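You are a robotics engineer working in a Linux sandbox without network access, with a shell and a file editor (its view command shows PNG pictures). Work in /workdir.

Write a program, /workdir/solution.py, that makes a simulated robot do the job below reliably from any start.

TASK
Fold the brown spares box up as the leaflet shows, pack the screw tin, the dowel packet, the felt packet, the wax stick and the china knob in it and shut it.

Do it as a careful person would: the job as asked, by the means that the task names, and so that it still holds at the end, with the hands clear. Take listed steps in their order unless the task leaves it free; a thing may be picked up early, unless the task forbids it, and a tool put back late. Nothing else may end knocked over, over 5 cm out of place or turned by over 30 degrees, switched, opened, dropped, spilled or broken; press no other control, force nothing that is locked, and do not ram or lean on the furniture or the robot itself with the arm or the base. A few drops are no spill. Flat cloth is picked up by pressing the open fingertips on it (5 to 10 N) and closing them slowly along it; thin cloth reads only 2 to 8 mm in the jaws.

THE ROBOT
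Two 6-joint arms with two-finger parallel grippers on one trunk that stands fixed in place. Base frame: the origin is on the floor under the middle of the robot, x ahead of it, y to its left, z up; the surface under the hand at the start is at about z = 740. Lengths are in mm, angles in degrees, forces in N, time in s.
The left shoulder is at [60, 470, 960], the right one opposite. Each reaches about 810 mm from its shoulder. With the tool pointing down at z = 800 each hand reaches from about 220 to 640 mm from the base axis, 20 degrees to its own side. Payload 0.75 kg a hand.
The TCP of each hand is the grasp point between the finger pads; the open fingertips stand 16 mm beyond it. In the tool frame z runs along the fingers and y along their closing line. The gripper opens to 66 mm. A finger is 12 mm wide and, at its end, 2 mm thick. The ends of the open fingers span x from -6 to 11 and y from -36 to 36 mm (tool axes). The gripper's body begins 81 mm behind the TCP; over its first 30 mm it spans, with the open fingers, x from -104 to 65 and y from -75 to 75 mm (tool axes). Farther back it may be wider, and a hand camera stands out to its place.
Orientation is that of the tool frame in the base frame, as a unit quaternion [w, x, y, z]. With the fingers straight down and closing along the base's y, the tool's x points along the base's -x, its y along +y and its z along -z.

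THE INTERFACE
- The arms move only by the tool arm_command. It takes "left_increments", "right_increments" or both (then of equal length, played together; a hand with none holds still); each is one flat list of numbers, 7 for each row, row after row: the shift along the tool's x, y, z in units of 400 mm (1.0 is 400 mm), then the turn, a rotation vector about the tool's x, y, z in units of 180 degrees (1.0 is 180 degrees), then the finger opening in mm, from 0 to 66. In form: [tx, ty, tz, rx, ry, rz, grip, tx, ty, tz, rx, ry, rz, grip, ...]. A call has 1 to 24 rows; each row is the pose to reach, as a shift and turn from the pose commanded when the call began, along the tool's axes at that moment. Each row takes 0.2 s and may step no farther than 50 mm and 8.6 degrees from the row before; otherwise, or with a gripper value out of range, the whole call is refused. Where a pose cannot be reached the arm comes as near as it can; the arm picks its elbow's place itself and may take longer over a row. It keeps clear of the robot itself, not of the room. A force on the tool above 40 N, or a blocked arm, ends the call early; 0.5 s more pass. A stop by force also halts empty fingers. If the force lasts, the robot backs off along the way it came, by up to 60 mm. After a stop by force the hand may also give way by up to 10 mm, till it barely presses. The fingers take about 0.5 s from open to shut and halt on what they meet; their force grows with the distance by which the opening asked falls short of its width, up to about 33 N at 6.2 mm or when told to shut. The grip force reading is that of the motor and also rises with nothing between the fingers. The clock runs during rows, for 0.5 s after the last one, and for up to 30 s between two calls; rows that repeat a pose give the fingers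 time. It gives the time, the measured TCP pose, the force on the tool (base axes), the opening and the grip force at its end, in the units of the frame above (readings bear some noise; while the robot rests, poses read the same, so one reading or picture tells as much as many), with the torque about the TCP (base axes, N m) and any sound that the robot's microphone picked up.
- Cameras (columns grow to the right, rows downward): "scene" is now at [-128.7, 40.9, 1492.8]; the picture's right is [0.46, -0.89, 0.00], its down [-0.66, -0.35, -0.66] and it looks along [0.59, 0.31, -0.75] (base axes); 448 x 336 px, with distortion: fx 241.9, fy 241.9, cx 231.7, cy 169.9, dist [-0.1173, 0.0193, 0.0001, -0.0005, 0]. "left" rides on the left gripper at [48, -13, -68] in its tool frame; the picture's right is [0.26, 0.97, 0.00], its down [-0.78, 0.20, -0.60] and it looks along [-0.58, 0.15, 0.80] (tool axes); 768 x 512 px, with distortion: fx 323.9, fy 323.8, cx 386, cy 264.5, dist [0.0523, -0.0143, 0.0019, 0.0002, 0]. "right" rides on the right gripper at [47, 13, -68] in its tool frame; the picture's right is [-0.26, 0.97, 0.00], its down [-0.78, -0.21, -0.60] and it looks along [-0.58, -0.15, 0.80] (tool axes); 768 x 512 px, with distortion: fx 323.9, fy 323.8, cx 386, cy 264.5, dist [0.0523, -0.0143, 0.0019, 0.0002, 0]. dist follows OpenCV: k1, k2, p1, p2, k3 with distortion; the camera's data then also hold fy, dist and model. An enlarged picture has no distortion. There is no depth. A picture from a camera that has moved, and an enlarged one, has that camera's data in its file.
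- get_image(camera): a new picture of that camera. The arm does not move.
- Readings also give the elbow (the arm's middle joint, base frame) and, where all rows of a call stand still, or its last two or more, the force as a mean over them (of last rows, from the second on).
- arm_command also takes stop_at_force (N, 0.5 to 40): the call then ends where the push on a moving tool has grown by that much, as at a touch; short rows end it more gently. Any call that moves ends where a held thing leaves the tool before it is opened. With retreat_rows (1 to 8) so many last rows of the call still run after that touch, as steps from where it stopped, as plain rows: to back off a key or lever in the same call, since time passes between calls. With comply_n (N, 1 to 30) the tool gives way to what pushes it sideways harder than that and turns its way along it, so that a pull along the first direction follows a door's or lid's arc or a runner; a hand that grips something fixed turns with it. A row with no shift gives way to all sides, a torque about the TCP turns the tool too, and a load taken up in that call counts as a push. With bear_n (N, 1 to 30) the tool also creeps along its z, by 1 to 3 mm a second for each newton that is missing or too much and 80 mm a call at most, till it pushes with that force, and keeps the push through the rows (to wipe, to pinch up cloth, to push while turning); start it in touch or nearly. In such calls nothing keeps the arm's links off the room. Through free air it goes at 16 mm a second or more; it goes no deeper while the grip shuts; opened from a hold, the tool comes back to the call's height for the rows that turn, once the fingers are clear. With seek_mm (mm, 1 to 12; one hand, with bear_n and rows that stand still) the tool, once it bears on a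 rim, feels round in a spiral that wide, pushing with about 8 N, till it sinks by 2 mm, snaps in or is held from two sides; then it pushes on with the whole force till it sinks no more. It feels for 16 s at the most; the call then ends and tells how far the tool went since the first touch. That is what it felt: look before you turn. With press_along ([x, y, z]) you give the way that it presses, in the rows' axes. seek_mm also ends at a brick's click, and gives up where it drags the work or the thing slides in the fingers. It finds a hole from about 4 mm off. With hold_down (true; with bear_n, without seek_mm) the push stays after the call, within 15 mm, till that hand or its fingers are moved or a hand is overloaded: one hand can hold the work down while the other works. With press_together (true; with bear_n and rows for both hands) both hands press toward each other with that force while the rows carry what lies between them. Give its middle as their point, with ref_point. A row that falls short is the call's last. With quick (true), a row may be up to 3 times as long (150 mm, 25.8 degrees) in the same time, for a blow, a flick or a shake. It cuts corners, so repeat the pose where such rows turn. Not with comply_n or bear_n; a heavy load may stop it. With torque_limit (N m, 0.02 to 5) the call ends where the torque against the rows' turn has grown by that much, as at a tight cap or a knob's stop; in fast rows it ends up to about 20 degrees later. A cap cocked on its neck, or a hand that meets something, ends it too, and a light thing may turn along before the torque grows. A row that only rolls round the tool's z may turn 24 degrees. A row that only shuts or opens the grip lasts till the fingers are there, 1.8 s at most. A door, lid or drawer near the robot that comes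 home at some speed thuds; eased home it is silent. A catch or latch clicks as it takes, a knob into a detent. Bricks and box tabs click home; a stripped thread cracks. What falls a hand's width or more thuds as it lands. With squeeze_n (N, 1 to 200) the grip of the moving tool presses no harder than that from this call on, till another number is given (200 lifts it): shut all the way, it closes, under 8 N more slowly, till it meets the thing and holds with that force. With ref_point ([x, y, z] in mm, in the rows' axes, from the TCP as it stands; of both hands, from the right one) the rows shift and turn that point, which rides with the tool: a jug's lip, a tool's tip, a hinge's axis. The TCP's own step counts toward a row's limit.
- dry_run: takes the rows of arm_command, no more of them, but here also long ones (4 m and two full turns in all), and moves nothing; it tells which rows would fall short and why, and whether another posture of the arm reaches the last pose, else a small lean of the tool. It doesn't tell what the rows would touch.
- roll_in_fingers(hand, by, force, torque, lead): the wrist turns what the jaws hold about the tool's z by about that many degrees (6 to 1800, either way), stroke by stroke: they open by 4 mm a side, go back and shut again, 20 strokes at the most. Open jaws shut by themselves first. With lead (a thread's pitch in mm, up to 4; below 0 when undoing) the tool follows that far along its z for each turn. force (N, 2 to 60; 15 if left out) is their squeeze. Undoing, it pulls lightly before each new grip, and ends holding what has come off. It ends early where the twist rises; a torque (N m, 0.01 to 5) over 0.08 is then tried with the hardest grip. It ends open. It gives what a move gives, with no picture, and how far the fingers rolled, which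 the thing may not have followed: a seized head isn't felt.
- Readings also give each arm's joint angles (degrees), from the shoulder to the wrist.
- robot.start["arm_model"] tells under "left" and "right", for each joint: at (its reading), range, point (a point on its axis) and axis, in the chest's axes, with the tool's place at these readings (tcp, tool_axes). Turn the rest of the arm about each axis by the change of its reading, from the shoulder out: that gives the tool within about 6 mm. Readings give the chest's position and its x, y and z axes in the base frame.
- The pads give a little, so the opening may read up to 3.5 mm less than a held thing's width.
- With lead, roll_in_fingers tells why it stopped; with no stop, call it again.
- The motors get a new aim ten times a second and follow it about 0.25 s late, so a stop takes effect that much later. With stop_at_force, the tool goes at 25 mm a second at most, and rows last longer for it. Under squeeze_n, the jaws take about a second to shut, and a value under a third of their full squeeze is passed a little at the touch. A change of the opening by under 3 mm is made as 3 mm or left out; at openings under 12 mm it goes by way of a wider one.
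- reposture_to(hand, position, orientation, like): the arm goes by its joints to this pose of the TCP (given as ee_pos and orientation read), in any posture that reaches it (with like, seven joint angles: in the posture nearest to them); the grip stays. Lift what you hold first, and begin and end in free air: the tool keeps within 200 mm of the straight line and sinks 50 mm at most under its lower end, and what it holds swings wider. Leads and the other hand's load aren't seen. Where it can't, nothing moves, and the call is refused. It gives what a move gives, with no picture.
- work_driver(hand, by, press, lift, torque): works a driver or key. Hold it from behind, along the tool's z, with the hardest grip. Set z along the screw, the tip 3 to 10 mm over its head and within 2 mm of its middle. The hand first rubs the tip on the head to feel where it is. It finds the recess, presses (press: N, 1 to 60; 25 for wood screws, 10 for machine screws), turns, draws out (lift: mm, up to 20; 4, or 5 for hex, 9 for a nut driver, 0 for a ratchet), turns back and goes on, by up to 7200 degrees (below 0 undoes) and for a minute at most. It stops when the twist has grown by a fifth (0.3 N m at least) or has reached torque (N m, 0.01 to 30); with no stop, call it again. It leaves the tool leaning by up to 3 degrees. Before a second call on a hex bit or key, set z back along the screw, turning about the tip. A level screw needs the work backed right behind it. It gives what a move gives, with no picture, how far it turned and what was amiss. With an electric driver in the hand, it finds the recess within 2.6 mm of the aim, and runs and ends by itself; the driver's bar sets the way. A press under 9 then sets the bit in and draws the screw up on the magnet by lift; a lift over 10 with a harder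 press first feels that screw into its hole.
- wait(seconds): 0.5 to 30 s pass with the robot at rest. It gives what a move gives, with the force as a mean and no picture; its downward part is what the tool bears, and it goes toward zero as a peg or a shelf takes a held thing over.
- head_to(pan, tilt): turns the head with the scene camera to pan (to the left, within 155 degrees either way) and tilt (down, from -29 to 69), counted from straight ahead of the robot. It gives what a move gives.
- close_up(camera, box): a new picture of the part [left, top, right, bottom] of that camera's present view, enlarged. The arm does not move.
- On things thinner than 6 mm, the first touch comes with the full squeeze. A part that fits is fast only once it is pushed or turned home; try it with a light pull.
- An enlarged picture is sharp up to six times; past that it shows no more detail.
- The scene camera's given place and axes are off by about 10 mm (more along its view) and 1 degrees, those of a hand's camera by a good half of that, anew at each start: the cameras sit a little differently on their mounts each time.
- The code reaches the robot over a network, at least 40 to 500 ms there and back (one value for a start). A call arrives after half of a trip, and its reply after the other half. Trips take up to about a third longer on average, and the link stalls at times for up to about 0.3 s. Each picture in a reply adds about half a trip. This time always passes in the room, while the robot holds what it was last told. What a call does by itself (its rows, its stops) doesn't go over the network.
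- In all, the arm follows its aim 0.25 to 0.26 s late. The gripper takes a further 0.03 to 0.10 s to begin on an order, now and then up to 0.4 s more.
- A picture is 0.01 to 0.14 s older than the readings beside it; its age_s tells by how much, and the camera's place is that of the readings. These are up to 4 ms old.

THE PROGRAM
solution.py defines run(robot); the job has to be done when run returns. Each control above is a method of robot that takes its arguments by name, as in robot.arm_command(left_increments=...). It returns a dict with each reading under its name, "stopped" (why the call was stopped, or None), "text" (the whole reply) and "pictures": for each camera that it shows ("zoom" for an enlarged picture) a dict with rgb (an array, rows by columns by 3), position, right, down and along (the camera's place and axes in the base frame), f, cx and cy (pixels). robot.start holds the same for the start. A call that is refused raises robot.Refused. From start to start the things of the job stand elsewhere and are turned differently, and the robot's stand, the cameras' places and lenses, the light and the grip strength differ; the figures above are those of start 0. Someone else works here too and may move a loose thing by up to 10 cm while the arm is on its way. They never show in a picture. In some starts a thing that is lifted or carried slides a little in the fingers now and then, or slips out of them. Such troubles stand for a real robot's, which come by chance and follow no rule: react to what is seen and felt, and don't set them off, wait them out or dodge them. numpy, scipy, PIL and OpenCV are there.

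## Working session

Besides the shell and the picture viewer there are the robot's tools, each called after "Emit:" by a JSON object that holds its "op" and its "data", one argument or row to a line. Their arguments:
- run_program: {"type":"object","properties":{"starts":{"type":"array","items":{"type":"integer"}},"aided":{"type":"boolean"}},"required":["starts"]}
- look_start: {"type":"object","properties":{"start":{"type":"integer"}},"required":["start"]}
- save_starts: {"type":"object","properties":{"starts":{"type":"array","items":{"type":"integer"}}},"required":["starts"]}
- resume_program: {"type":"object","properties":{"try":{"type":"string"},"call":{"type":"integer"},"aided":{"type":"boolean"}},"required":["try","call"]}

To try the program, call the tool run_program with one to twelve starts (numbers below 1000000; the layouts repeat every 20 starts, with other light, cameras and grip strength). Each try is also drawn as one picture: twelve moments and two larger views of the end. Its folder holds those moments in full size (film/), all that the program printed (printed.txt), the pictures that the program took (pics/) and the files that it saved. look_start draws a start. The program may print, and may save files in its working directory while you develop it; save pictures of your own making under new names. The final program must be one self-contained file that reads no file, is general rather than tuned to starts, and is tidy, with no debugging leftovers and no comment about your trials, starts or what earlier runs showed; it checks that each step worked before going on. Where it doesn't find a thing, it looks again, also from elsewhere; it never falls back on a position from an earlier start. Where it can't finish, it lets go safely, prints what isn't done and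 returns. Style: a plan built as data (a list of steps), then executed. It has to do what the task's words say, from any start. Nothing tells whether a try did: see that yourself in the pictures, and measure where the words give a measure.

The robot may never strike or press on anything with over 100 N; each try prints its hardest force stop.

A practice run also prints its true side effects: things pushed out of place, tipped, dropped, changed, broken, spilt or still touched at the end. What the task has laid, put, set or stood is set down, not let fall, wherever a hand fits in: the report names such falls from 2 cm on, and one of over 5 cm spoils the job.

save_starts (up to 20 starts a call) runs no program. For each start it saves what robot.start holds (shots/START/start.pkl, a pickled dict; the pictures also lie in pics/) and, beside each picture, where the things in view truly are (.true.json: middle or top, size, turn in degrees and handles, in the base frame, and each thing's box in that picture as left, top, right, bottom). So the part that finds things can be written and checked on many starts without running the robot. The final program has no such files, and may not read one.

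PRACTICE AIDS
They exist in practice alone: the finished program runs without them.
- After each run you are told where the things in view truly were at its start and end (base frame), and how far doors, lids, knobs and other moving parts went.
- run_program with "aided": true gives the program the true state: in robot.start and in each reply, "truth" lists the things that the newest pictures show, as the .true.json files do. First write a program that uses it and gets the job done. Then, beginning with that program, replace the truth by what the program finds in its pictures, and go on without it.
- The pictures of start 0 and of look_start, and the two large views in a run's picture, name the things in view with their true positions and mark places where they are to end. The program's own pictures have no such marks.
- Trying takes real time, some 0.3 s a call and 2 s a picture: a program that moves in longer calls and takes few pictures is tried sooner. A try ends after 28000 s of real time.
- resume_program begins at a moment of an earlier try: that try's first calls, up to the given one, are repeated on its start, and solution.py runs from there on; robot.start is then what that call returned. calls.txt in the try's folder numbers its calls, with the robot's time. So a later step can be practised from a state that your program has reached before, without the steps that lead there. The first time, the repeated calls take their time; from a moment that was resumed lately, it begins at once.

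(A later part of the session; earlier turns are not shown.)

```bash
cd /workdir && ls dev old runs | head -100 && wc -l dev/*.py solution.py && ls runs/134_start401 runs/134_start408
```

```text
dev:
a_base.py
aid.py
arm.py
b_arm.py
base.py
box.py
c_box.py
d_see.py
e1.py
e_track.py
e_zparts.py
f_fold.py
f_zpack.py
fold.py
g_job.py
h_dev.py
kin.py
vis.py
x.py
z_run.py

old:
aid.py
arm.py
base.py
box.py
d_see_088.py
dev_096
e1.py
e_track_088.py
f_fold_101.py
f_fold_106.py
f_fold_112.py
f_fold_122.py
final_a.py
final_b.py
final_c.py
final_d.py
fold.py
kin.py
vis.py
x_123.py
x_227.py

runs:
002_start0
003_start13
004_start13
005_start13
006_start1
006_start13
006_start2
007_start1
007_start13
007_start2
008_start1
009_start1
010_start1
011_start1
012_start1
013_start1
014_start1
015_start1
016_start1
017_start1
018_start1
019_start1
020_start1
021_start1
022_start1
023_start1
024_start1
025_start1
026_start1
027_start1
028_start1
029_start1
030_start1
031_start1
032_start1
033_start1
034_start1
035_start1
036_start1
037_start1
038_start1
039_start1
040_start1
041_start1
042_start1
043_start1
044_start1
045_start1
046_start1
047_start1
048_start1
049_start1
050_start1
051_start1
   128 dev/a_base.py
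    85 dev/aid.py
   118 dev/arm.py
   275 dev/b_arm.py
    49 dev/base.py
    81 dev/box.py
   118 dev/c_box.py
   142 dev/d_see.py
     7 dev/e1.py
   165 dev/e_track.py
   138 dev/e_zparts.py
   354 dev/f_fold.py
   129 dev/f_zpack.py
   218 dev/fold.py
   371 dev/g_job.py
   118 dev/h_dev.py
    50 dev/kin.py
    76 dev/vis.py
     1 dev/x.py
    16 dev/z_run.py
  1811 solution.py
  4450 total
runs/134_start401:
calls.txt
film
film.png
pics
printed.txt
solution.py

runs/134_start408:
calls.txt
film
film.png
pics
printed.txt
solution.py
```

```bash
cd /workdir && cat dev/a_base.py dev/b_arm.py
```

```text
"""Folds the spares box, packs the five parts in it and shuts it.

Lengths are in mm, angles in degrees, forces in N. Poses are 4 x 4 matrices in the robot's base frame.
"""
import copy
import itertools
import math
import re

import cv2
import numpy as np
from scipy.ndimage import gaussian_filter1d
from scipy.optimize import least_squares
from scipy.spatial.transform import Rotation

TABLE = 740.0
X, Y, Z = np.eye(3)


class Trouble(Exception):
    """A step can't go on as planned."""


# ---------------------------------------------------------------- geometry

def cs(a):
    return math.cos(math.radians(a)), math.sin(math.radians(a))


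def heading(a):
    return np.array(cs(a))


def bearing(v):
    return math.degrees(math.atan2(v[1], v[0]))


def wrapped(a, period=360):
    return (a + period / 2) % period - period / 2


def rx(a):
    c, s = cs(a)
    return np.array([[1, 0, 0], [0, c, -s], [0, s, c]])


def ry(a):
    c, s = cs(a)
    return np.array([[c, 0, s], [0, 1, 0], [-s, 0, c]])


def rz(a):
    c, s = cs(a)
    return np.array([[c, -s, 0], [s, c, 0], [0, 0, 1]])


def unit(v):
    v = np.asarray(v, float)
    return v / np.maximum(np.linalg.norm(v, axis=-1, keepdims=True), 1e-9)


def dot(a, b):
    return (a * b).sum(-1)


def rotvec(R):
    return np.degrees(Rotation.from_matrix(R).as_rotvec())


def from_rotvec(v):
    return Rotation.from_rotvec(np.radians(v)).as_matrix()


def frame(z, y):
    z = unit(z)
    y = unit(np.asarray(y, float) - z * (z @ y))
    return np.column_stack([np.cross(y, z), y, z])


def pose(R, p=(0, 0, 0)):
    T = np.eye(4)
    T[:3, :3], T[:3, 3] = R, p
    return T


def inv(T):
    return pose(T[:3, :3].T, -T[:3, :3].T @ T[:3, 3])


def apply(T, P):
    return np.asarray(P, float) @ T[:3, :3].T + T[:3, 3]


def at(R, point, target):
    """The pose with the axes R that brings one of its points to the target."""
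    return pose(R, np.asarray(target, float) - R @ np.asarray(point, float))


def moved(T, shift):
    return pose(T[:3, :3], T[:3, 3] + shift)


def nudge(x):
    return pose(from_rotvec(x[:3]), x[3:6])


def blend(A, B, s):
    turn = rotvec(A[:3, :3].T @ B[:3, :3])
    return pose(A[:3, :3] @ from_rotvec(s * turn), A[:3, 3] + s * (B[:3, 3] - A[:3, 3]))


def gap(A, B):
    """Distance and angle between two poses."""
    return np.linalg.norm(A[:3, 3] - B[:3, 3]), np.linalg.norm(rotvec(A[:3, :3].T @ B[:3, :3]))


def yaw_of(T):
    return bearing(T[:2, 0])


def in_polygon(polygon, P):
    a = np.asarray(polygon, float)
    b = np.roll(a, -1, 0)
    x, y = P[:, :1], P[:, 1:2]
    left = x < a[:, 0] + (y - a[:, 1]) * (b[:, 0] - a[:, 0]) / (b[:, 1] - a[:, 1] + 1e-9)
    return (((a[:, 1] > y) != (b[:, 1] > y)) & left).sum(1) % 2 == 1


# ---------------------------------------------------------------- the arms

SIDE = {'left': -1, 'right': 1}
Q_LOW = np.array([-175, -104, 2, -175, -105, -175.0])
Q_HIGH = np.array([175, 70, 178, 175, 126, 175.0])
ELBOW_BEND, LINK, HAND = 59.55, 300.0, 199.7
TOOL_AXES = np.array([[0, 0, 1], [0, 1, 0], [-1, 0, 0.0]])
DOWN = frame(-Z, Y)
OPEN = 66.0
TIP = np.array([3.3, 0, 16])
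FULL_GRIP = 200
MOUNT = {name: pose(frame([-.577, -.153 * m, .802], [-.778, -.205 * m, -.597]), [47.4, 12.5 * m, -68.4])
         for name, m in SIDE.items()}


def shoulder(name):
    return np.array([60, -470.0 * SIDE[name], 960])


def chain(name, q):
    """The tool's pose, and a point and the direction of each joint's axis."""
    m, S = SIDE[name], shoulder(name)
    R1 = rz(m * q[0])
    R2 = R1 @ ry(q[1])
    R3 = R2 @ ry(q[2] - 90)
    R4 = R3 @ rx(m * q[3])
    R5 = R4 @ ry(q[4])
    R6 = R5 @ rx(m * q[5])
    E = S + R2 @ [ELBOW_BEND, 0, LINK]
    W = E + R3[:, 0] * LINK
    axes = np.array([m * Z, R1[:, 1], R1[:, 1], m * R3[:, 0], R4[:, 1], m * R5[:, 0]])
    return pose(R6 @ TOOL_AXES, W + R6[:, 0] * HAND), np.array([S, S, E, W, W, W]), axes


def fk(name, q):
    return chain(name, q)[0]


def ik(name, T, near=None):
    m, R6 = SIDE[name], T[:3, :3] @ TOOL_AXES.T
    d = T[:3, 3] - HAND * R6[:, 0] - shoulder(name)
    a, b, span = math.hypot(ELBOW_BEND, LINK), LINK, np.linalg.norm(d)
    if not 80 < span < a + b - 0.01:
        return None
    q1, up = bearing(d), bearing([math.hypot(d[0], d[1]), d[2]])
    q2 = 90 - up - math.degrees(math.acos((a * a + span * span - b * b) / (2 * a * span))) - bearing([LINK, ELBOW_BEND])
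    q3 = 90 - up + math.degrees(math.acos((b * b + span * span - a * a) / (2 * b * span))) - q2
    M = (rz(q1) @ ry(q2 + q3 - 90)).T @ R6
    q5 = math.degrees(math.acos(np.clip(M[0, 0], -1, 1)))
    both = [np.array([m * q1, q2, q3, m * bearing([-s * M[2, 0], s * M[1, 0]]), s * q5,
                      m * bearing([s * M[0, 2], s * M[0, 1]])]) for s in (1, -1)]
    return both[0] if near is None else min(both, key=lambda q: np.abs(q - near)[3:].sum())


def lead(name, q, way, push=None):
    """How far the soft joints must be told beyond q to get there against sag and friction, and to push with a force."""
    T, P, A = chain(name, q)
    masses = [((P[1] + P[2]) / 2, 0.8, 1), ((P[2] + P[3]) / 2, 0.7, 2), (0.6 * P[3] + 0.4 * T[:3, 3], 0.8, 5)]
    weight = sum(-9.81e-3 * mass * np.cross(A, p - P)[:, 2] * (np.arange(6) <= link) for p, mass, link in masses)
    friction = np.array([.2, .6, .5, .1, .15, .03])
    torque = friction * way
    if push is not None:
        torque = torque + np.cross(A, T[:3, 3] - P) @ push / 1000
    side = np.clip(torque / friction, -1, 1)
    play = np.array([.19, .42 + .09 * abs(weight[1]), .41, .17, .22, .18])
    sag = np.array([0, .15, 0, 0, 0, 0]) + np.array([0, .17, .145, .5, .55, 0]) * weight
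    return side * play - sag + (torque - friction * side) / np.array([3.5, 6.5, 6.5, .9, 1.8, .5])


def margin(q):
    return min(*(q - Q_LOW), *(Q_HIGH - q), 168 - q[2])


class Slipped(Trouble):
    """What the hand carried has left it."""


class Arm:
    """One arm, moved in true poses: the errors of its readings and the give of its joints are allowed for."""

    def __init__(self, robot, name):
        self.robot, self.name = robot, name
        self.offset, self.shift, self.mount = np.zeros(6), np.zeros(3), MOUNT[name]
        self.way, self.extra_press = np.zeros(6), 0.0
        self.carrying, self.clicks = False, 0
        self.take(robot.start)
        self.sent, self.aim_q, self.grip = self.q.copy(), self.q.copy(), self.width

    def take(self, reply):
        q = np.delete(reply[self.name + '_joint angles'], 2)
        T, P, A = chain(self.name, q)
        J = np.radians(np.cross(A, T[:3, 3] - P).T)
        self.q = q + J.T @ np.linalg.solve(J @ J.T + 16 * np.eye(3), np.array(reply[self.name + '_ee_pos']) - T[:3, 3])
        self.width, self.force = reply[self.name + '_grip_width'], np.array(reply[self.name + '_ft_force'])
        self.clicks += 'click' in reply['text']
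        self.reply = reply

    def true(self, q):
        return moved(fk(self.name, q + self.offset), self.shift)

    @property
    def now(self):
        return self.true(self.q)

    @property
    def aim(self):
        return self.true(self.aim_q)

    def joints(self, T, near=None):
        q = ik(self.name, moved(T, -self.shift), None if near is None else near + self.offset)
        return None if q is None else q - self.offset

    def room(self, *poses):
        """How far the joints stay from their limits on the way through the poses; below 0 where that can't be gone."""
        q, least = None, 999
        for T in poses:
            q = self.joints(T, q)
            if q is None:
                return -999
            least = min(least, margin(q))
        return least

    def wait(self, seconds):
        self.take(self.robot.wait(seconds=seconds))

    def swing(self, T):
        """Goes to a pose in free air by the joints."""
        q = self.joints(T)
        if q is None:
            raise Trouble('a pose is out of reach')
        way = np.sign(q - self.q)
        sent = q + lead(self.name, q, way)
        C = fk(self.name, sent)
        reply = self.robot.reposture_to(hand=self.name, position=C[:3, 3].tolist(),
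                                        orientation=np.roll(Rotation.from_matrix(C[:3, :3]).as_quat(), 1).tolist(),
                                        like=np.insert(sent, 2, 0).tolist())
        self.sent, self.aim_q, self.way = sent, q, way
        self.heed(reply)

    def heed(self, reply):
        """Takes in a move's reply. Gives the row at which a released grip cut it short, if it did."""
        self.take(reply)
        if not reply['stopped']:
            return None
        self.sent = self.q + lead(self.name, self.q, 0)
        row = re.search(r'row (\d+).*held thing', reply['stopped'])
        if row and not self.carrying:
            return int(row.group(1))
        self.aim_q = self.q.copy()
        raise (Slipped if row else Trouble)(reply['stopped'])

    def send(self, rows, **options):
        """Plays rows of (joint angles, opening)."""
        while rows:
            start, q0, g0, flat, ends = inv(fk(self.name, self.sent)), self.sent, self.grip, [], []
            for q, g in rows:
                mm, deg = gap(fk(self.name, q0), fk(self.name, q))
                n = max(1, math.ceil(mm / 45), math.ceil(deg / 8))
                if ends and ends[-1] + n > 24:
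                    break
                for f in np.arange(1, n + 1) / n:
                    D = start @ fk(self.name, q0 + (q - q0) * f)
                    flat += [*(D[:3, 3] / 400), *(rotvec(D[:3, :3]) / 180), min(OPEN, max(0, g0 + (g - g0) * f))]
                q0, g0 = q, g
                ends.append(len(flat) // 7)
            reply = self.robot.arm_command(**{self.name + '_increments': [float(a) for a in flat]}, **options)
            self.sent, self.grip = q0, g0
            cut = self.heed(reply)
            done = len(ends) if cut is None else sum(end < cut for end in ends)
            self.grip = g0 if cut is None else rows[done][1]
            rows = rows[done:]

    def path(self, points, mm=25, deg=6.5, hold=1, push=None, **options):
        """Goes in straight lines through poses, or (pose, opening) pairs, at so many mm and degrees a row."""
        rows, A, g0, q, turned_at = [], self.aim, self.grip, self.aim_q, self.aim_q
        for point in points:
            B, g = point if isinstance(point, tuple) else (point, g0)
            far, round_by = gap(A, B)
            n = max(1, math.ceil(far / mm - 1e-6), math.ceil(round_by / deg - 1e-6))
            todo = [(i / n, 1 / n) for i in range(n, 0, -1)]
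            while todo:
                f, step = todo.pop()
                ahead = self.joints(blend(A, B, f), q)
                if ahead is None or (ahead < Q_LOW).any() or (ahead > Q_HIGH).any():
                    raise Trouble('a path leaves the reach of the arm')
                if abs(ahead[3] - q[3]) > 6 and step > .02 / n:
                    todo += [(f, step / 2), (f - step / 2, step / 2)]
                    continue
                q = ahead
                going = np.abs(q - turned_at) > 0.08
                self.way, turned_at = np.where(going, np.sign(q - turned_at), self.way), np.where(going, q, turned_at)
                rows.append((q + lead(self.name, q, self.way, push), g0 + (g - g0) * f))
            A, g0 = B, g
        self.aim_q = q
        self.send(rows + rows[-1:] * hold, **options)

    def bear(self, points, force, **options):
        """Runs through the points pressing down, and corrects the press by what is felt on the way."""
        for i in range(0, len(points), 3):
            self.path(points[i:i + 3], hold=0, push=-Z * (force + self.extra_press), **options)
            note(self, '.bear')
            self.extra_press = np.clip(self.extra_press + .6 * (force - self.force[2]), -10, 12)

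    def close(self, T, force):
        """Shuts the fingers at a pose and waits till they have come to rest."""
        self.path([(T, 0)], hold=4, squeeze_n=force)
        for _ in range(8):
            before = self.width
            self.wait(.5)
            if before - self.width < .4:
                break

    def rise(self, by):
        self.path([moved(self.aim, Z * by)], hold=0)

    def above(self, T, height, q):
        """The pose straight over T at that height, or as high as the joints allow."""
        while T[2, 3] < height - 1:
            higher = moved(T, Z * min(10, height - T[2, 3]))
            ahead = self.joints(higher, q)
            if ahead is None or margin(ahead) < 1:
                break
            T, q = higher, ahead
        return T

    def travel(self, T, opening=OPEN, height=TABLE + 190):
        """Goes up to a safe height, over, and down to the pose."""
        self.extra_press = 0.0
        up, over = self.above(self.aim, height, self.aim_q), self.above(T, height, None)
        if up[2, 3] > self.aim[2, 3] + 1:
            self.path([(up, opening)], mm=35, hold=0)
        self.swing(over)
        if over[2, 3] > T[2, 3] or self.grip != opening:
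            self.path([(T, opening)], mm=30)

    def let_go(self):
        """Opens the hand and draws it back and up from wherever it is."""
        self.carrying = False
        for _ in range(3):
            T = self.aim
            back = moved(T, 8 * Z - 12 * T[:3, 2])
            try:
                return self.path([(back, OPEN), moved(back, 40 * Z - 50 * T[:3, 2])], mm=8, squeeze_n=FULL_GRIP)
            except (Trouble, self.robot.Refused):
                continue


class Ghost(Arm):
    """A stand-in for an arm that goes through a move in thought only."""

    def __init__(self, arm):
        vars(self).update(vars(arm), robot=None, least=999)

    def wait(self, seconds):
        pass

    def swing(self, T):
        self.q = self.aim_q = self.joints(T)
        if self.room(T) < 0:
            raise Trouble('a pose is out of reach')

    def send(self, rows, **options):
        self.q = self.aim_q
        for q, self.grip in rows:
            self.least, self.width = min(self.least, margin(q)), self.grip

    def rehearse(self, move, *args):
        """How far the joints would stay from their limits; below 0 where the move can't be made."""
        try:
            move(self, *args)
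        except Trouble:
            return -999
        return self.least
```

```bash
cd /workdir && cat dev/c_box.py dev/g_job.py dev/z_run.py
```

```text
# ---------------------------------------------------------------- the box

CARD, HALF_U, HALF_V, WALL, ROLL, LID = 2.8, 96.4, 81.6, 55.0, 6.8, 153.6


def mirrored(half):
    return half + [(-u, v) for u, v in reversed(half)]


def flipped(polygon, su, sv):
    return [(su * u, sv * v) for u, v in polygon]


EAR = [(99.3, 78.2), (149.9, 78.2), (149.9, 118), (140.5, 138.4), (99.3, 138.4)]
WING = [(92.3, 143), (97.5, 143), (110.5, 150.5), (122, 163), (131.5, 178), (139.3, 194.5), (139.3, 265.2),
        (94, 283), (92.3, 283)]
SIDE_WALL = [(96.4, -78.2), (151.7, -78.2), (151.7, 78.2), (96.4, 78.2)]
# For each panel, in the flat blank (u across, v toward the lid): its parent, a point of its crease,
# the way it points from there, and its outline.
PANELS = {
    'base': (None, None, None, mirrored([(96.4, -81.6), (96.4, 81.6)])),
    'left side': ('base', (-96.4, 0), (-1, 0), flipped(SIDE_WALL, -1, 1)),
    'right side': ('base', (96.4, 0), (1, 0), SIDE_WALL),
    'left front ear': ('left side', (0, -78.2), (0, -1), flipped(EAR, -1, -1)),
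    'right front ear': ('right side', (0, -78.2), (0, -1), flipped(EAR, 1, -1)),
    'left back ear': ('left side', (0, 78.2), (0, 1), flipped(EAR, -1, 1)),
    'right back ear': ('right side', (0, 78.2), (0, 1), EAR),
    'front wall': ('base', (0, -81.6), (0, -1), mirrored([(96.4, -81.6), (96.4, -136.6)])),
    'wall top': ('front wall', (0, -136.6), (0, -1), mirrored([(93.8, -136.6), (93.8, -143.4)])),
    'inner wall': ('wall top', (0, -143.4), (0, -1), mirrored(
        [(93.8, -143.4), (91, -196.8), (71.2, -196.8), (69.7, -199.8), (36.6, -199.8), (35, -196.8)])),
    'back wall': ('base', (0, 81.6), (0, 1), mirrored([(96.4, 81.6), (96.4, 136.4)])),
    'lid': ('back wall', (0, 136.4), (0, 1), mirrored([(92.3, 136.4), (92.3, 290)])),
    'left lid wing': ('lid', (-92.3, 0), (-1, 0), flipped(WING, -1, 1)),
    'right lid wing': ('lid', (92.3, 0), (1, 0), WING),
    'lid flap': ('lid', (0, 290), (0, 1), mirrored([(87.6, 290), (75.8, 337)])),
}
NAMES = list(PANELS)
HINGES = NAMES[1:]


def lineage(name):
    return [] if name is None else [name] + lineage(PANELS[name][0])


def ears_of(side):
    return [name for name in HINGES if PANELS[name][0] == side]


def hinge_axis(name):
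    way = PANELS[name][2]
    return np.array([way[1], -way[0], 0.0])


def edge_samples(step=5.0):
    """Points along the panels' edges: panel, place, direction, outward normal, and 1 for a cut or 0 for a crease."""
    rows = []
    for k, name in enumerate(NAMES):
        polygon = np.array(PANELS[name][3], float)
        for a, b in zip(polygon, np.roll(polygon, -1, 0)):
            d = unit(b - a)
            n = np.array([d[1], -d[0]])
            if in_polygon(polygon, ((a + b) / 2 + .3 * n)[None])[0]:
                n = -n
            count = round(np.linalg.norm(b - a) / step)
            for p in a + np.outer((np.arange(count) + .5) / max(count, 1), b - a):
                beside = [o for o in NAMES if o != name and in_polygon(PANELS[o][3], (p + .5 * n)[None])[0]]
                if not any(PANELS[o][0] == name for o in beside):
                    rows.append((k, *p, *d, *n, PANELS[name][0] not in beside))
    return np.array(rows)


EDGES = edge_samples()
CARRIES = {name: np.array([name in lineage(other) for other in NAMES]) for name in NAMES}


class Box:
    """Where the box lies and how far each crease is folded."""

    def __init__(self, x, y, yaw, angles=None):
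        self.x, self.y, self.yaw = x, y, yaw
        self.angles = dict(angles or dict.fromkeys(HINGES, 0.0))
        self.pose = pose(rz(yaw), (x, y, TABLE + CARD / 2))

    def __getitem__(self, name):
        return self.angles[name]

    def placed(self, x, y, yaw):
        return Box(x, y, yaw, self.angles)

    def folded(self, angles):
        return Box(self.x, self.y, self.yaw, {**self.angles, **angles})

    def edges(self, view, panels=None):
        _, P, _, normal, bare = seen_edges(view, self, panels)
        return P, normal, bare

    def panels(self):
        """For each panel, the pose that takes its flat coordinates into the room."""
        T = {'base': self.pose}
        for name in HINGES:
            parent, point, way, _ = PANELS[name]
            R = ry(-way[0] * self[name]) if way[0] else rx(way[1] * self[name])
            T[name] = T[parent] @ at(R, (*point, 0), (*point, 0))
        return T


def first_hit(panels, eye, rays):
    """The multiple of each ray at which it first meets a panel."""
    best = np.full(len(rays), np.inf)
    for name, T in panels.items():
        o, d = (eye - T[:3, 3]) @ T[:3, :3], rays @ T[:3, :3]
        s = -o[2] / (d[:, 2] + 1e-9)
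        hit = (s > 0) & (s < best) & in_polygon(PANELS[name][3], o[:2] + s[:, None] * d[:, :2])
        best[hit] = s[hit]
    return best


# ---------------------------------------------------------------- the job

SIGHT = unit([-.21, .055, 1.085])
PARKED = {'left': pose(DOWN, (330, 560, 1080)), 'right': pose(DOWN, (350, -450, 1000))}
# Each view: the camera's place, the point looked at and the turn of the hand, about the middle of what is looked at.
CALIBRATION_VIEWS = [
    ((-120, 0, 330), (-60, 0), -15), ((-200, -60, 260), (20, 0), -15), ((50, 40, 260), (-90, 0), -15),
    ((0, -150, 300), (0, -100), 75), ((0, -230, 240), (0, -20), 75), ((-150, 60, 260), (20, 130), 75),
    ((20, 0, 300), (-10, 0), 140), ((-120, 120, 260), (0, 0), 140), ((-60, -170, 260), (0, 0), -150),
    ((-160, -50, 260), (20, -100), -105), ((0, 200, 280), (0, 140), -105), ((0, 250, 240), (0, 30), -105)]
BOX_VIEWS = [((-170, -50, 330), (-50, 0), -15), ((-10, 150, 320), (60, 60), -15), ((20, -190, 290), (0, -70), 75)]
TRAY_VIEWS = [((0, 160, 300), (0, 60), -105), ((-160, 40, 300), (-60, 15), -15), ((0, 200, 300), (0, 0), 75)]
PART_VIEWS = [((0, 50, 280), (0, 0), -105), ((-70, 0, 280), (0, 0), -15)]
OTHER_VIEWS = [((-160, 170, 330), (0, 0), 120), ((-160, 120, 330), (-60, 50), -60), ((-120, -90, 360), (0, 0), 30)]
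ROLLED = dict.fromkeys(('front wall', 'wall top', 'inner wall', 'left side', 'right side',
                        'left front ear', 'right front ear'), 90)
HALF_ROLLED = {'front wall': 58, 'wall top': 50, 'inner wall': 60}
AJAR = {'back wall': 42, 'lid': 25}
SHUT = {'back wall': 90, 'lid': 90, 'lid flap': 88, 'left lid wing': 90, 'right lid wing': 90}


def view_pose(arm, eye, target, turn):
    """The hand's pose that shows the target in the part of the picture that the fingers leave free."""
    R = rz(turn) @ DOWN
    now, wanted = R @ SIGHT, unit(target - eye)
    R = from_rotvec(unit(np.cross(now, wanted)) * math.degrees(math.acos(min(1, now @ wanted)))) @ R
    return at(R, arm.mount[:3, 3], eye)


def views_of(box, name):
    """Views from outside that show best how far a panel is folded, the best one first."""
    _, _, way, outline = PANELS[name]
    middle = apply(inv(box.pose) @ box.panels()[name], (*np.mean(outline, 0), 0))
    for lean, far, turn in itertools.product((28, 15, 0, -20), (270, 220), (-15, 165) if way[0] else (75, -105)):
        back = np.array([*(np.array(way) * cs(lean)[1]), cs(lean)[0]])
        yield middle + far * back, (middle - middle[2] * back)[:2], turn


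class Job:
    """The steps of the job. Each looks at what it has done, tries again if need be, and tells whether it worked."""

    def __init__(self, robot):
        self.robot = robot
        self.arm = Arm(robot, 'left')
        self.box = self.first = self.edge = self.tray = self.tray_home = None
        self.loose, self.parts = set(), {}

    def picture(self):
        self.arm.wait(.5)
        return View(self.robot.get_image(camera='left')['pictures']['left'], self.arm)

    def pictures_from(self, origin, spots):
        for eye, target, turn in spots:
            T = view_pose(self.arm, apply(origin, eye), apply(origin, (*target, 0)), turn + yaw_of(origin))
            if self.arm.room(T) > 3 and self.attempt(Arm.travel, T, OPEN, min(T[2, 3], TABLE + 190)):
                yield self.picture()

    def attempt(self, move, *args):
        """Makes a move, or backs out of it where it is stopped. Tells whether it ran to its end."""
        try:
            move(self.arm, *args)
            return True
        except (Trouble, self.robot.Refused) as trouble:
            print(f'Backing off from {move.__name__}: {trouble}')
            self.arm.let_go()
            return False

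    def work(self, move, name, *args):
        """Makes a move across a crease, with the hand set as suits the arm's joints best."""
        best, crease = -99, None
        for tilt, turn in itertools.product((0, 5, -5, 10, -10), (1, -1)):
            if best < 25 - 1.5 * abs(tilt):
                trial = Crease(self.box, name, turn, tilt)
                score = min(25, Ghost(self.arm).rehearse(move, trial, *args)) - 1.5 * abs(tilt)
                if score > best:
                    best, crease = score, trial
        if crease:
            stance(crease, best)
            self.attempt(move, crease, *args)
        else:
            print(f'The {name} is out of reach')

    def find_blank(self):
        Arm(self.robot, 'right').swing(PARKED['right'])
        scene = View(self.robot.start['pictures']['scene'])
        for pan in (20, 40, 30):
            self.box, found = find_blank(scene)
            if found > .4:
                self.edge = table_edge(scene, self.box) - self.box.x
                return True
            self.arm.swing(PARKED['left'])
            self.robot.head_to(pan=pan, tilt=52)
            scene = View(self.robot.get_image(camera='scene')['pictures']['scene'])
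        return False

    def fit_camera(self, view):
        """Finds how the camera sits on the hand."""
        grips = [view]
        for opening in (45, 25):
            self.arm.path([(self.arm.aim, opening)], hold=4)
            grips.append(self.picture())
        self.arm.path([(self.arm.aim, OPEN)], hold=3)
        self.arm.mount = fit_mount('left', grips)

    def calibrate(self):
        """Fits the errors of the arm's readings to views of the flat blank from all round."""
        for reach in (90, 160, 160):
            self.arm.offset, self.arm.shift, views = np.zeros(6), np.zeros(3), []
            for view in self.pictures_from(pose(np.eye(3), apply(self.box.pose, (0, 60, 0))), CALIBRATION_VIEWS):
                if not views:
                    self.fit_camera(view)
                    self.box = search_place([view], self.box, reach, np.arange(-reach / 9, reach / 9 + 1, 2), 5)
                views.append(view)
                self.box, _ = refine(views, self.box, (30, 18, 10, 6, 3) if len(views) < 6 else (8, 4), arm=self.arm)
            self.box, found = refine(views, self.box, (4, 3, 2), arm=self.arm)
            note(self.arm, 'calibrated %.2f' % found)
            if found > .62:
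                self.first, self.edge = self.box, self.edge + self.box.x
                return True
        return False

    def look(self, ranges=None, v=0, guesses=()):
        """Finds the box again. ranges holds the creases that were just worked, with the angles that they may have.

        Each guess holds angles that may have changed all at once; the pictures decide between them and the old ones.
        """
        ranges, views = ranges or {}, []
        self.loose |= set(ranges)
        for name in list(ranges)[:'back wall' not in ranges]:
            views += itertools.islice(self.pictures_from(self.box.pose, views_of(self.box, name)), 1)
        for spots in (BOX_VIEWS, OTHER_VIEWS):
            views += self.pictures_from(self.box.pose @ pose(np.eye(3), (0, v, 0)), spots)
            box, found = max((track(views, self.box.folded(guess), ranges, self.loose) for guess in ({}, *guesses)),
                             key=lambda result: result[1])
            seen(self, views, box, found, ranges)
            if found > .5:
                self.box = box
                return
        raise Trouble('the box does not look as it should')

    def centre(self, dy, within):
        """Slides the box by a standing wall to where there is room round it, if it has strayed from there."""
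        rolled = min(self.box['front wall'], self.box['inner wall']) > 80
        walls = ['front wall'] if rolled else [name for name in ('left side', 'right side') if self.box[name] > 58]
        goal = (self.edge + 180, self.first.y + dy, 0)

        def near(limit):
            return math.dist(goal[:2], (self.box.x, self.box.y)) < limit and abs(self.box.yaw) < 3 + limit / 6
        for _ in range(3):
            if near(within) or not walls:
                break
            self.work(slide, walls[0], self.box.placed(*goal))
            self.box = self.box.placed(*goal)
            self.look()
        return near(within + 20)

    def bend(self, name, top):
        """Starts a flat panel, or folds a raised one toward top, and sees how far it has sprung back."""
        start = self.box[name]
        self.centre(-50 if 'lid' in name else 20, 12 if start < 7 and 'left' in name else 30)
        if start < 7:
            self.work(lift, name)
        else:
            self.work(squeeze, name, self.box[name], top)
        if 'side' in name and start > 40:
            self.loose |= set(ears_of(name))
        self.look({name: (-3, min(100, 42 + 1.5 * start))}, 190 if 'lid' in name else 0)

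    def raise_flap(self, name, top, least):
        """Bends a panel over and over till it stays at the least angle."""
        for _ in range(10):
            if self.box[name] >= least:
                return True
            self.bend(name, top + 5 * (self.box[name] > least - 9))
        return self.box[name] >= least - 5

    def raise_side(self, name):
        """A side will stand upright once it has been folded so far that its ears have been bent back a little."""
        top = 153 if 'left' in name else 163
        for _ in range(10):
            if self.box[name] > 76:
                if self.box[name] > 91 or np.mean([self.box[ear] for ear in ears_of(name)]) < -10:
                    return True
                top += 2
            self.bend(name, top)
        return self.box[name] > 80

    def raise_sides(self):
        """Begins with the side that has the more room for the hand."""
        order = ('left side', 'right side')[::1 if self.box.x - self.edge > 180 else -1]
        return all(map(self.raise_side, order)) and self.centre(20, 20)

    def fold_ear(self, name, top, least):
        for _ in range(4):
            if self.box[name] >= least:
                return True
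            self.centre(20, 35)
            self.attempt(sweep_ear, self.box, name, top)
            self.look({name: (-51, 99)})
        return self.box[name] >= 50

    def square_side(self, name):
        """Sets a side upright again that its ear has pushed outward."""
        for _ in range(2):
            if self.box[name] >= 85:
                return True
            self.work(squeeze, name, self.box[name], 95)
            self.look({name: (40, 100)})
        return self.box[name] >= 80

    def roll_front(self):
        """Rolls the front wall over. It is fast when it stays upright and its tabs have clicked."""
        clicks = self.arm.clicks
        for _ in range(4):
            self.centre(20, 45)
            turned_down = self.box['front wall'] + self.box['wall top'] + self.box['inner wall'] > 205
            self.work(pinch_again if turned_down else roll_over, 'front wall')
            self.loose = {'left back ear', 'right back ear'}
            if self.arm.clicks == clicks:
                self.look({'front wall': (40, 92), 'inner wall': (0, 120), 'left side': (70, 92), 'right side': (70, 92)},
                          guesses=(HALF_ROLLED, ROLLED))
            else:
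                self.box = self.box.folded(ROLLED)
                self.look()
            if self.box['front wall'] > 82:
                self.box = self.box.folded(ROLLED)
                self.work(press_roll, 'front wall')
            if self.arm.clicks > clicks:
                return True
        return False

    def crease_back(self):
        """Creases the back wall till the lid stands off the table, and seats the front wall again after the strain."""
        for _ in range(4):
            self.centre(20, 14)
            self.work(tip_up, 'front wall')
            self.look({'back wall': (0, 70), 'lid': (-3, 24)})
            if self.box['back wall'] > 18:
                self.work(press_roll, 'front wall')
                return True
        return False

    def others(self, name):
        """What else stands round a part."""
        return [part for part in self.parts.values() if part.name != name] + [self.tray, walls_of(self.box)]

    def survey(self):
        """Finds the tray and the parts that are still on it or near it."""
        near, views = self.tray or Part('tray', self.first.x - 10, self.first.y - 360), []
        wanted = [name for name in SPOTS if name not in self.parts or not lies_in(self.parts[name], self.box)]
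        for spots, least in ((TRAY_VIEWS, .65), (OTHER_VIEWS, .45)):
            views += self.pictures_from(pose(np.eye(3), near.pose[:3, 3]), spots)
            self.tray, sure = find_tray(views, near, 160)
            near = self.tray if sure > .5 else near
            self.parts = {name: part for name, part in self.parts.items() if name not in wanted}
            for name in wanted:
                part, found = find_part(views, Part(name, near.x, near.y), 240, self.others(name))
                seen_part(self, views, part, found)
                if found > least:
                    self.parts[name] = part
            seen_part(self, views, self.tray, sure)
            if sure > .5 and len(self.parts) == len(SPOTS):
                return True
        return False

    def seek(self, name):
        """Finds a part round the place where it should be, and else wherever it is."""
        near, views = self.parts[name], []
        for spots, reach, least in ((PART_VIEWS, 45, .62), (OTHER_VIEWS, 210, .45)):
            views += self.pictures_from(pose(np.eye(3), near.pose[:3, 3]), spots)
            part, sure = find_part(views, near, reach, self.others(name))
            seen_part(self, views, part, sure)
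            if sure > least:
                self.parts[name] = part
                return True
        del self.parts[name]
        return self.survey()

    def shift_tray(self, shift):
        tray = self.tray
        self.attempt(slide_tray, tray, shift, list(self.parts.values()) + [walls_of(self.box)])
        self.tray = tray.placed(tray.x + shift[0], tray.y + shift[1], tray.yaw)
        return self.survey()

    def move_part(self, arm, part, grasp, opening):
        """Takes a part to the box, if it is still where it was seen. One that is far off is only brought nearer."""
        arm.travel(moved(grasp, Z * 75), opening, TABLE + 150)
        view = self.picture()
        there = search_place([view], part, 6, [0], 1)
        seen_part(self, [view], there, outline_seen([view], there))
        if outline_seen([view], there) < .5:
            return
        grasp = moved(grasp, there.pose[:3, 3] - part.pose[:3, 3])
        if -grasp[2, 2] < cs(17)[0]:
            goal = nearer_spot(part.placed(part.x, part.y, bearing(grasp[:2, 1]) - 90), self.others(part.name))
        else:
            goal = free_spot(part, self.box, [other for other in self.parts.values() if lies_in(other, self.box)])
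        try:
            pick_up(arm, part, grasp, opening)
            carry(arm, grasp, setting_down(grasp, goal), walls_of(self.box))
        finally:
            self.parts[part.name] = part.placed(*apply(arm.now, TIP)[:2], goal.yaw)

    def pack(self, name):
        """Puts a part into the box. Where it lies too far off, the tray is drawn nearer first."""
        for _ in range(6):
            part = self.parts[name]
            if lies_in(part, self.box):
                return True
            grasp = best_grasp(self.arm, part, self.others(name), 10 if self.tray_home is None else 35)
            if grasp:
                self.attempt(self.move_part, part, *grasp)
                found = self.seek(name)
            else:
                self.tray_home = self.tray_home or self.tray
                found = self.shift_tray(tray_shift(self.tray, self.box, self.edge))
            if not found:
                return False
        return lies_in(self.parts[name], self.box)

    def return_tray(self):
        home = (self.tray_home or self.tray).pose[:3, 3]
        for _ in range(3):
            if math.dist(home, self.tray.pose[:3, 3]) < 15:
                break
            self.shift_tray(home - self.tray.pose[:3, 3])
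        return math.dist(home, self.tray.pose[:3, 3]) < 45

    def shut(self):
        self.look()
        for _ in range(5):
            if self.box['back wall'] + self.box['lid'] > 160:
                self.work(press_lid, 'back wall')
            else:
                self.centre(20, 45)
                self.work(shut_lid, 'back wall')
            self.loose = set()
            self.look({'back wall': (15, 96), 'lid': (0, 96)}, guesses=(AJAR, SHUT))
            if self.box['back wall'] > 84 and self.box['back wall'] + self.box['lid'] > 171:
                return True
        return False

    def park(self):
        return any(self.attempt(Arm.travel, PARKED['left']) for _ in range(2))


PLAN = [
    ('find the blank', Job.find_blank),
    ('calibrate the arm', Job.calibrate),
    ('raise the sides', Job.raise_sides),
    ('fold the left back ear in', Job.fold_ear, 'left back ear', 148, 74),
    ('fold the right back ear in', Job.fold_ear, 'right back ear', 148, 74),
    ('fold the left front ear in', Job.fold_ear, 'left front ear', 148, 72),
    ('fold the right front ear in', Job.fold_ear, 'right front ear', 148, 72),
    ('crease the top of the front wall', Job.raise_flap, 'wall top', 150, 80),
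    ('raise the front wall', Job.raise_flap, 'front wall', 115, 55),
    ('square the left side', Job.square_side, 'left side'),
    ('square the right side', Job.square_side, 'right side'),
    ('roll the front wall over the ears', Job.roll_front),
    ('crease the flap', Job.raise_flap, 'lid flap', 122, 64),
    ('crease the left wing', Job.raise_flap, 'left lid wing', 150, 85),
    ('crease the right wing', Job.raise_flap, 'right lid wing', 150, 85),
    ('crease the back wall', Job.crease_back),
    ('find the parts', Job.survey),
    *((f'pack the {name}', Job.pack, name) for name in SPOTS),
    ('put the tray back', Job.return_tray),
    ('shut the lid', Job.shut),
    ('take the hand away', Job.park),
]


def run(robot):
    job, todo = Job(robot), list(PLAN)
    try:
        while todo:
            _, step, *args = todo[0]
            if not step(job, *args):
                break
            del todo[0]
    except (Trouble, robot.Refused) as trouble:
        print(f'Stopped: {trouble}')
    if todo:
        job.attempt(Arm.let_go)
        job.park()
        print('Not done: ' + ', '.join(what for what, *_ in todo))
    else:
        print('The box is folded, packed and shut.')
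```

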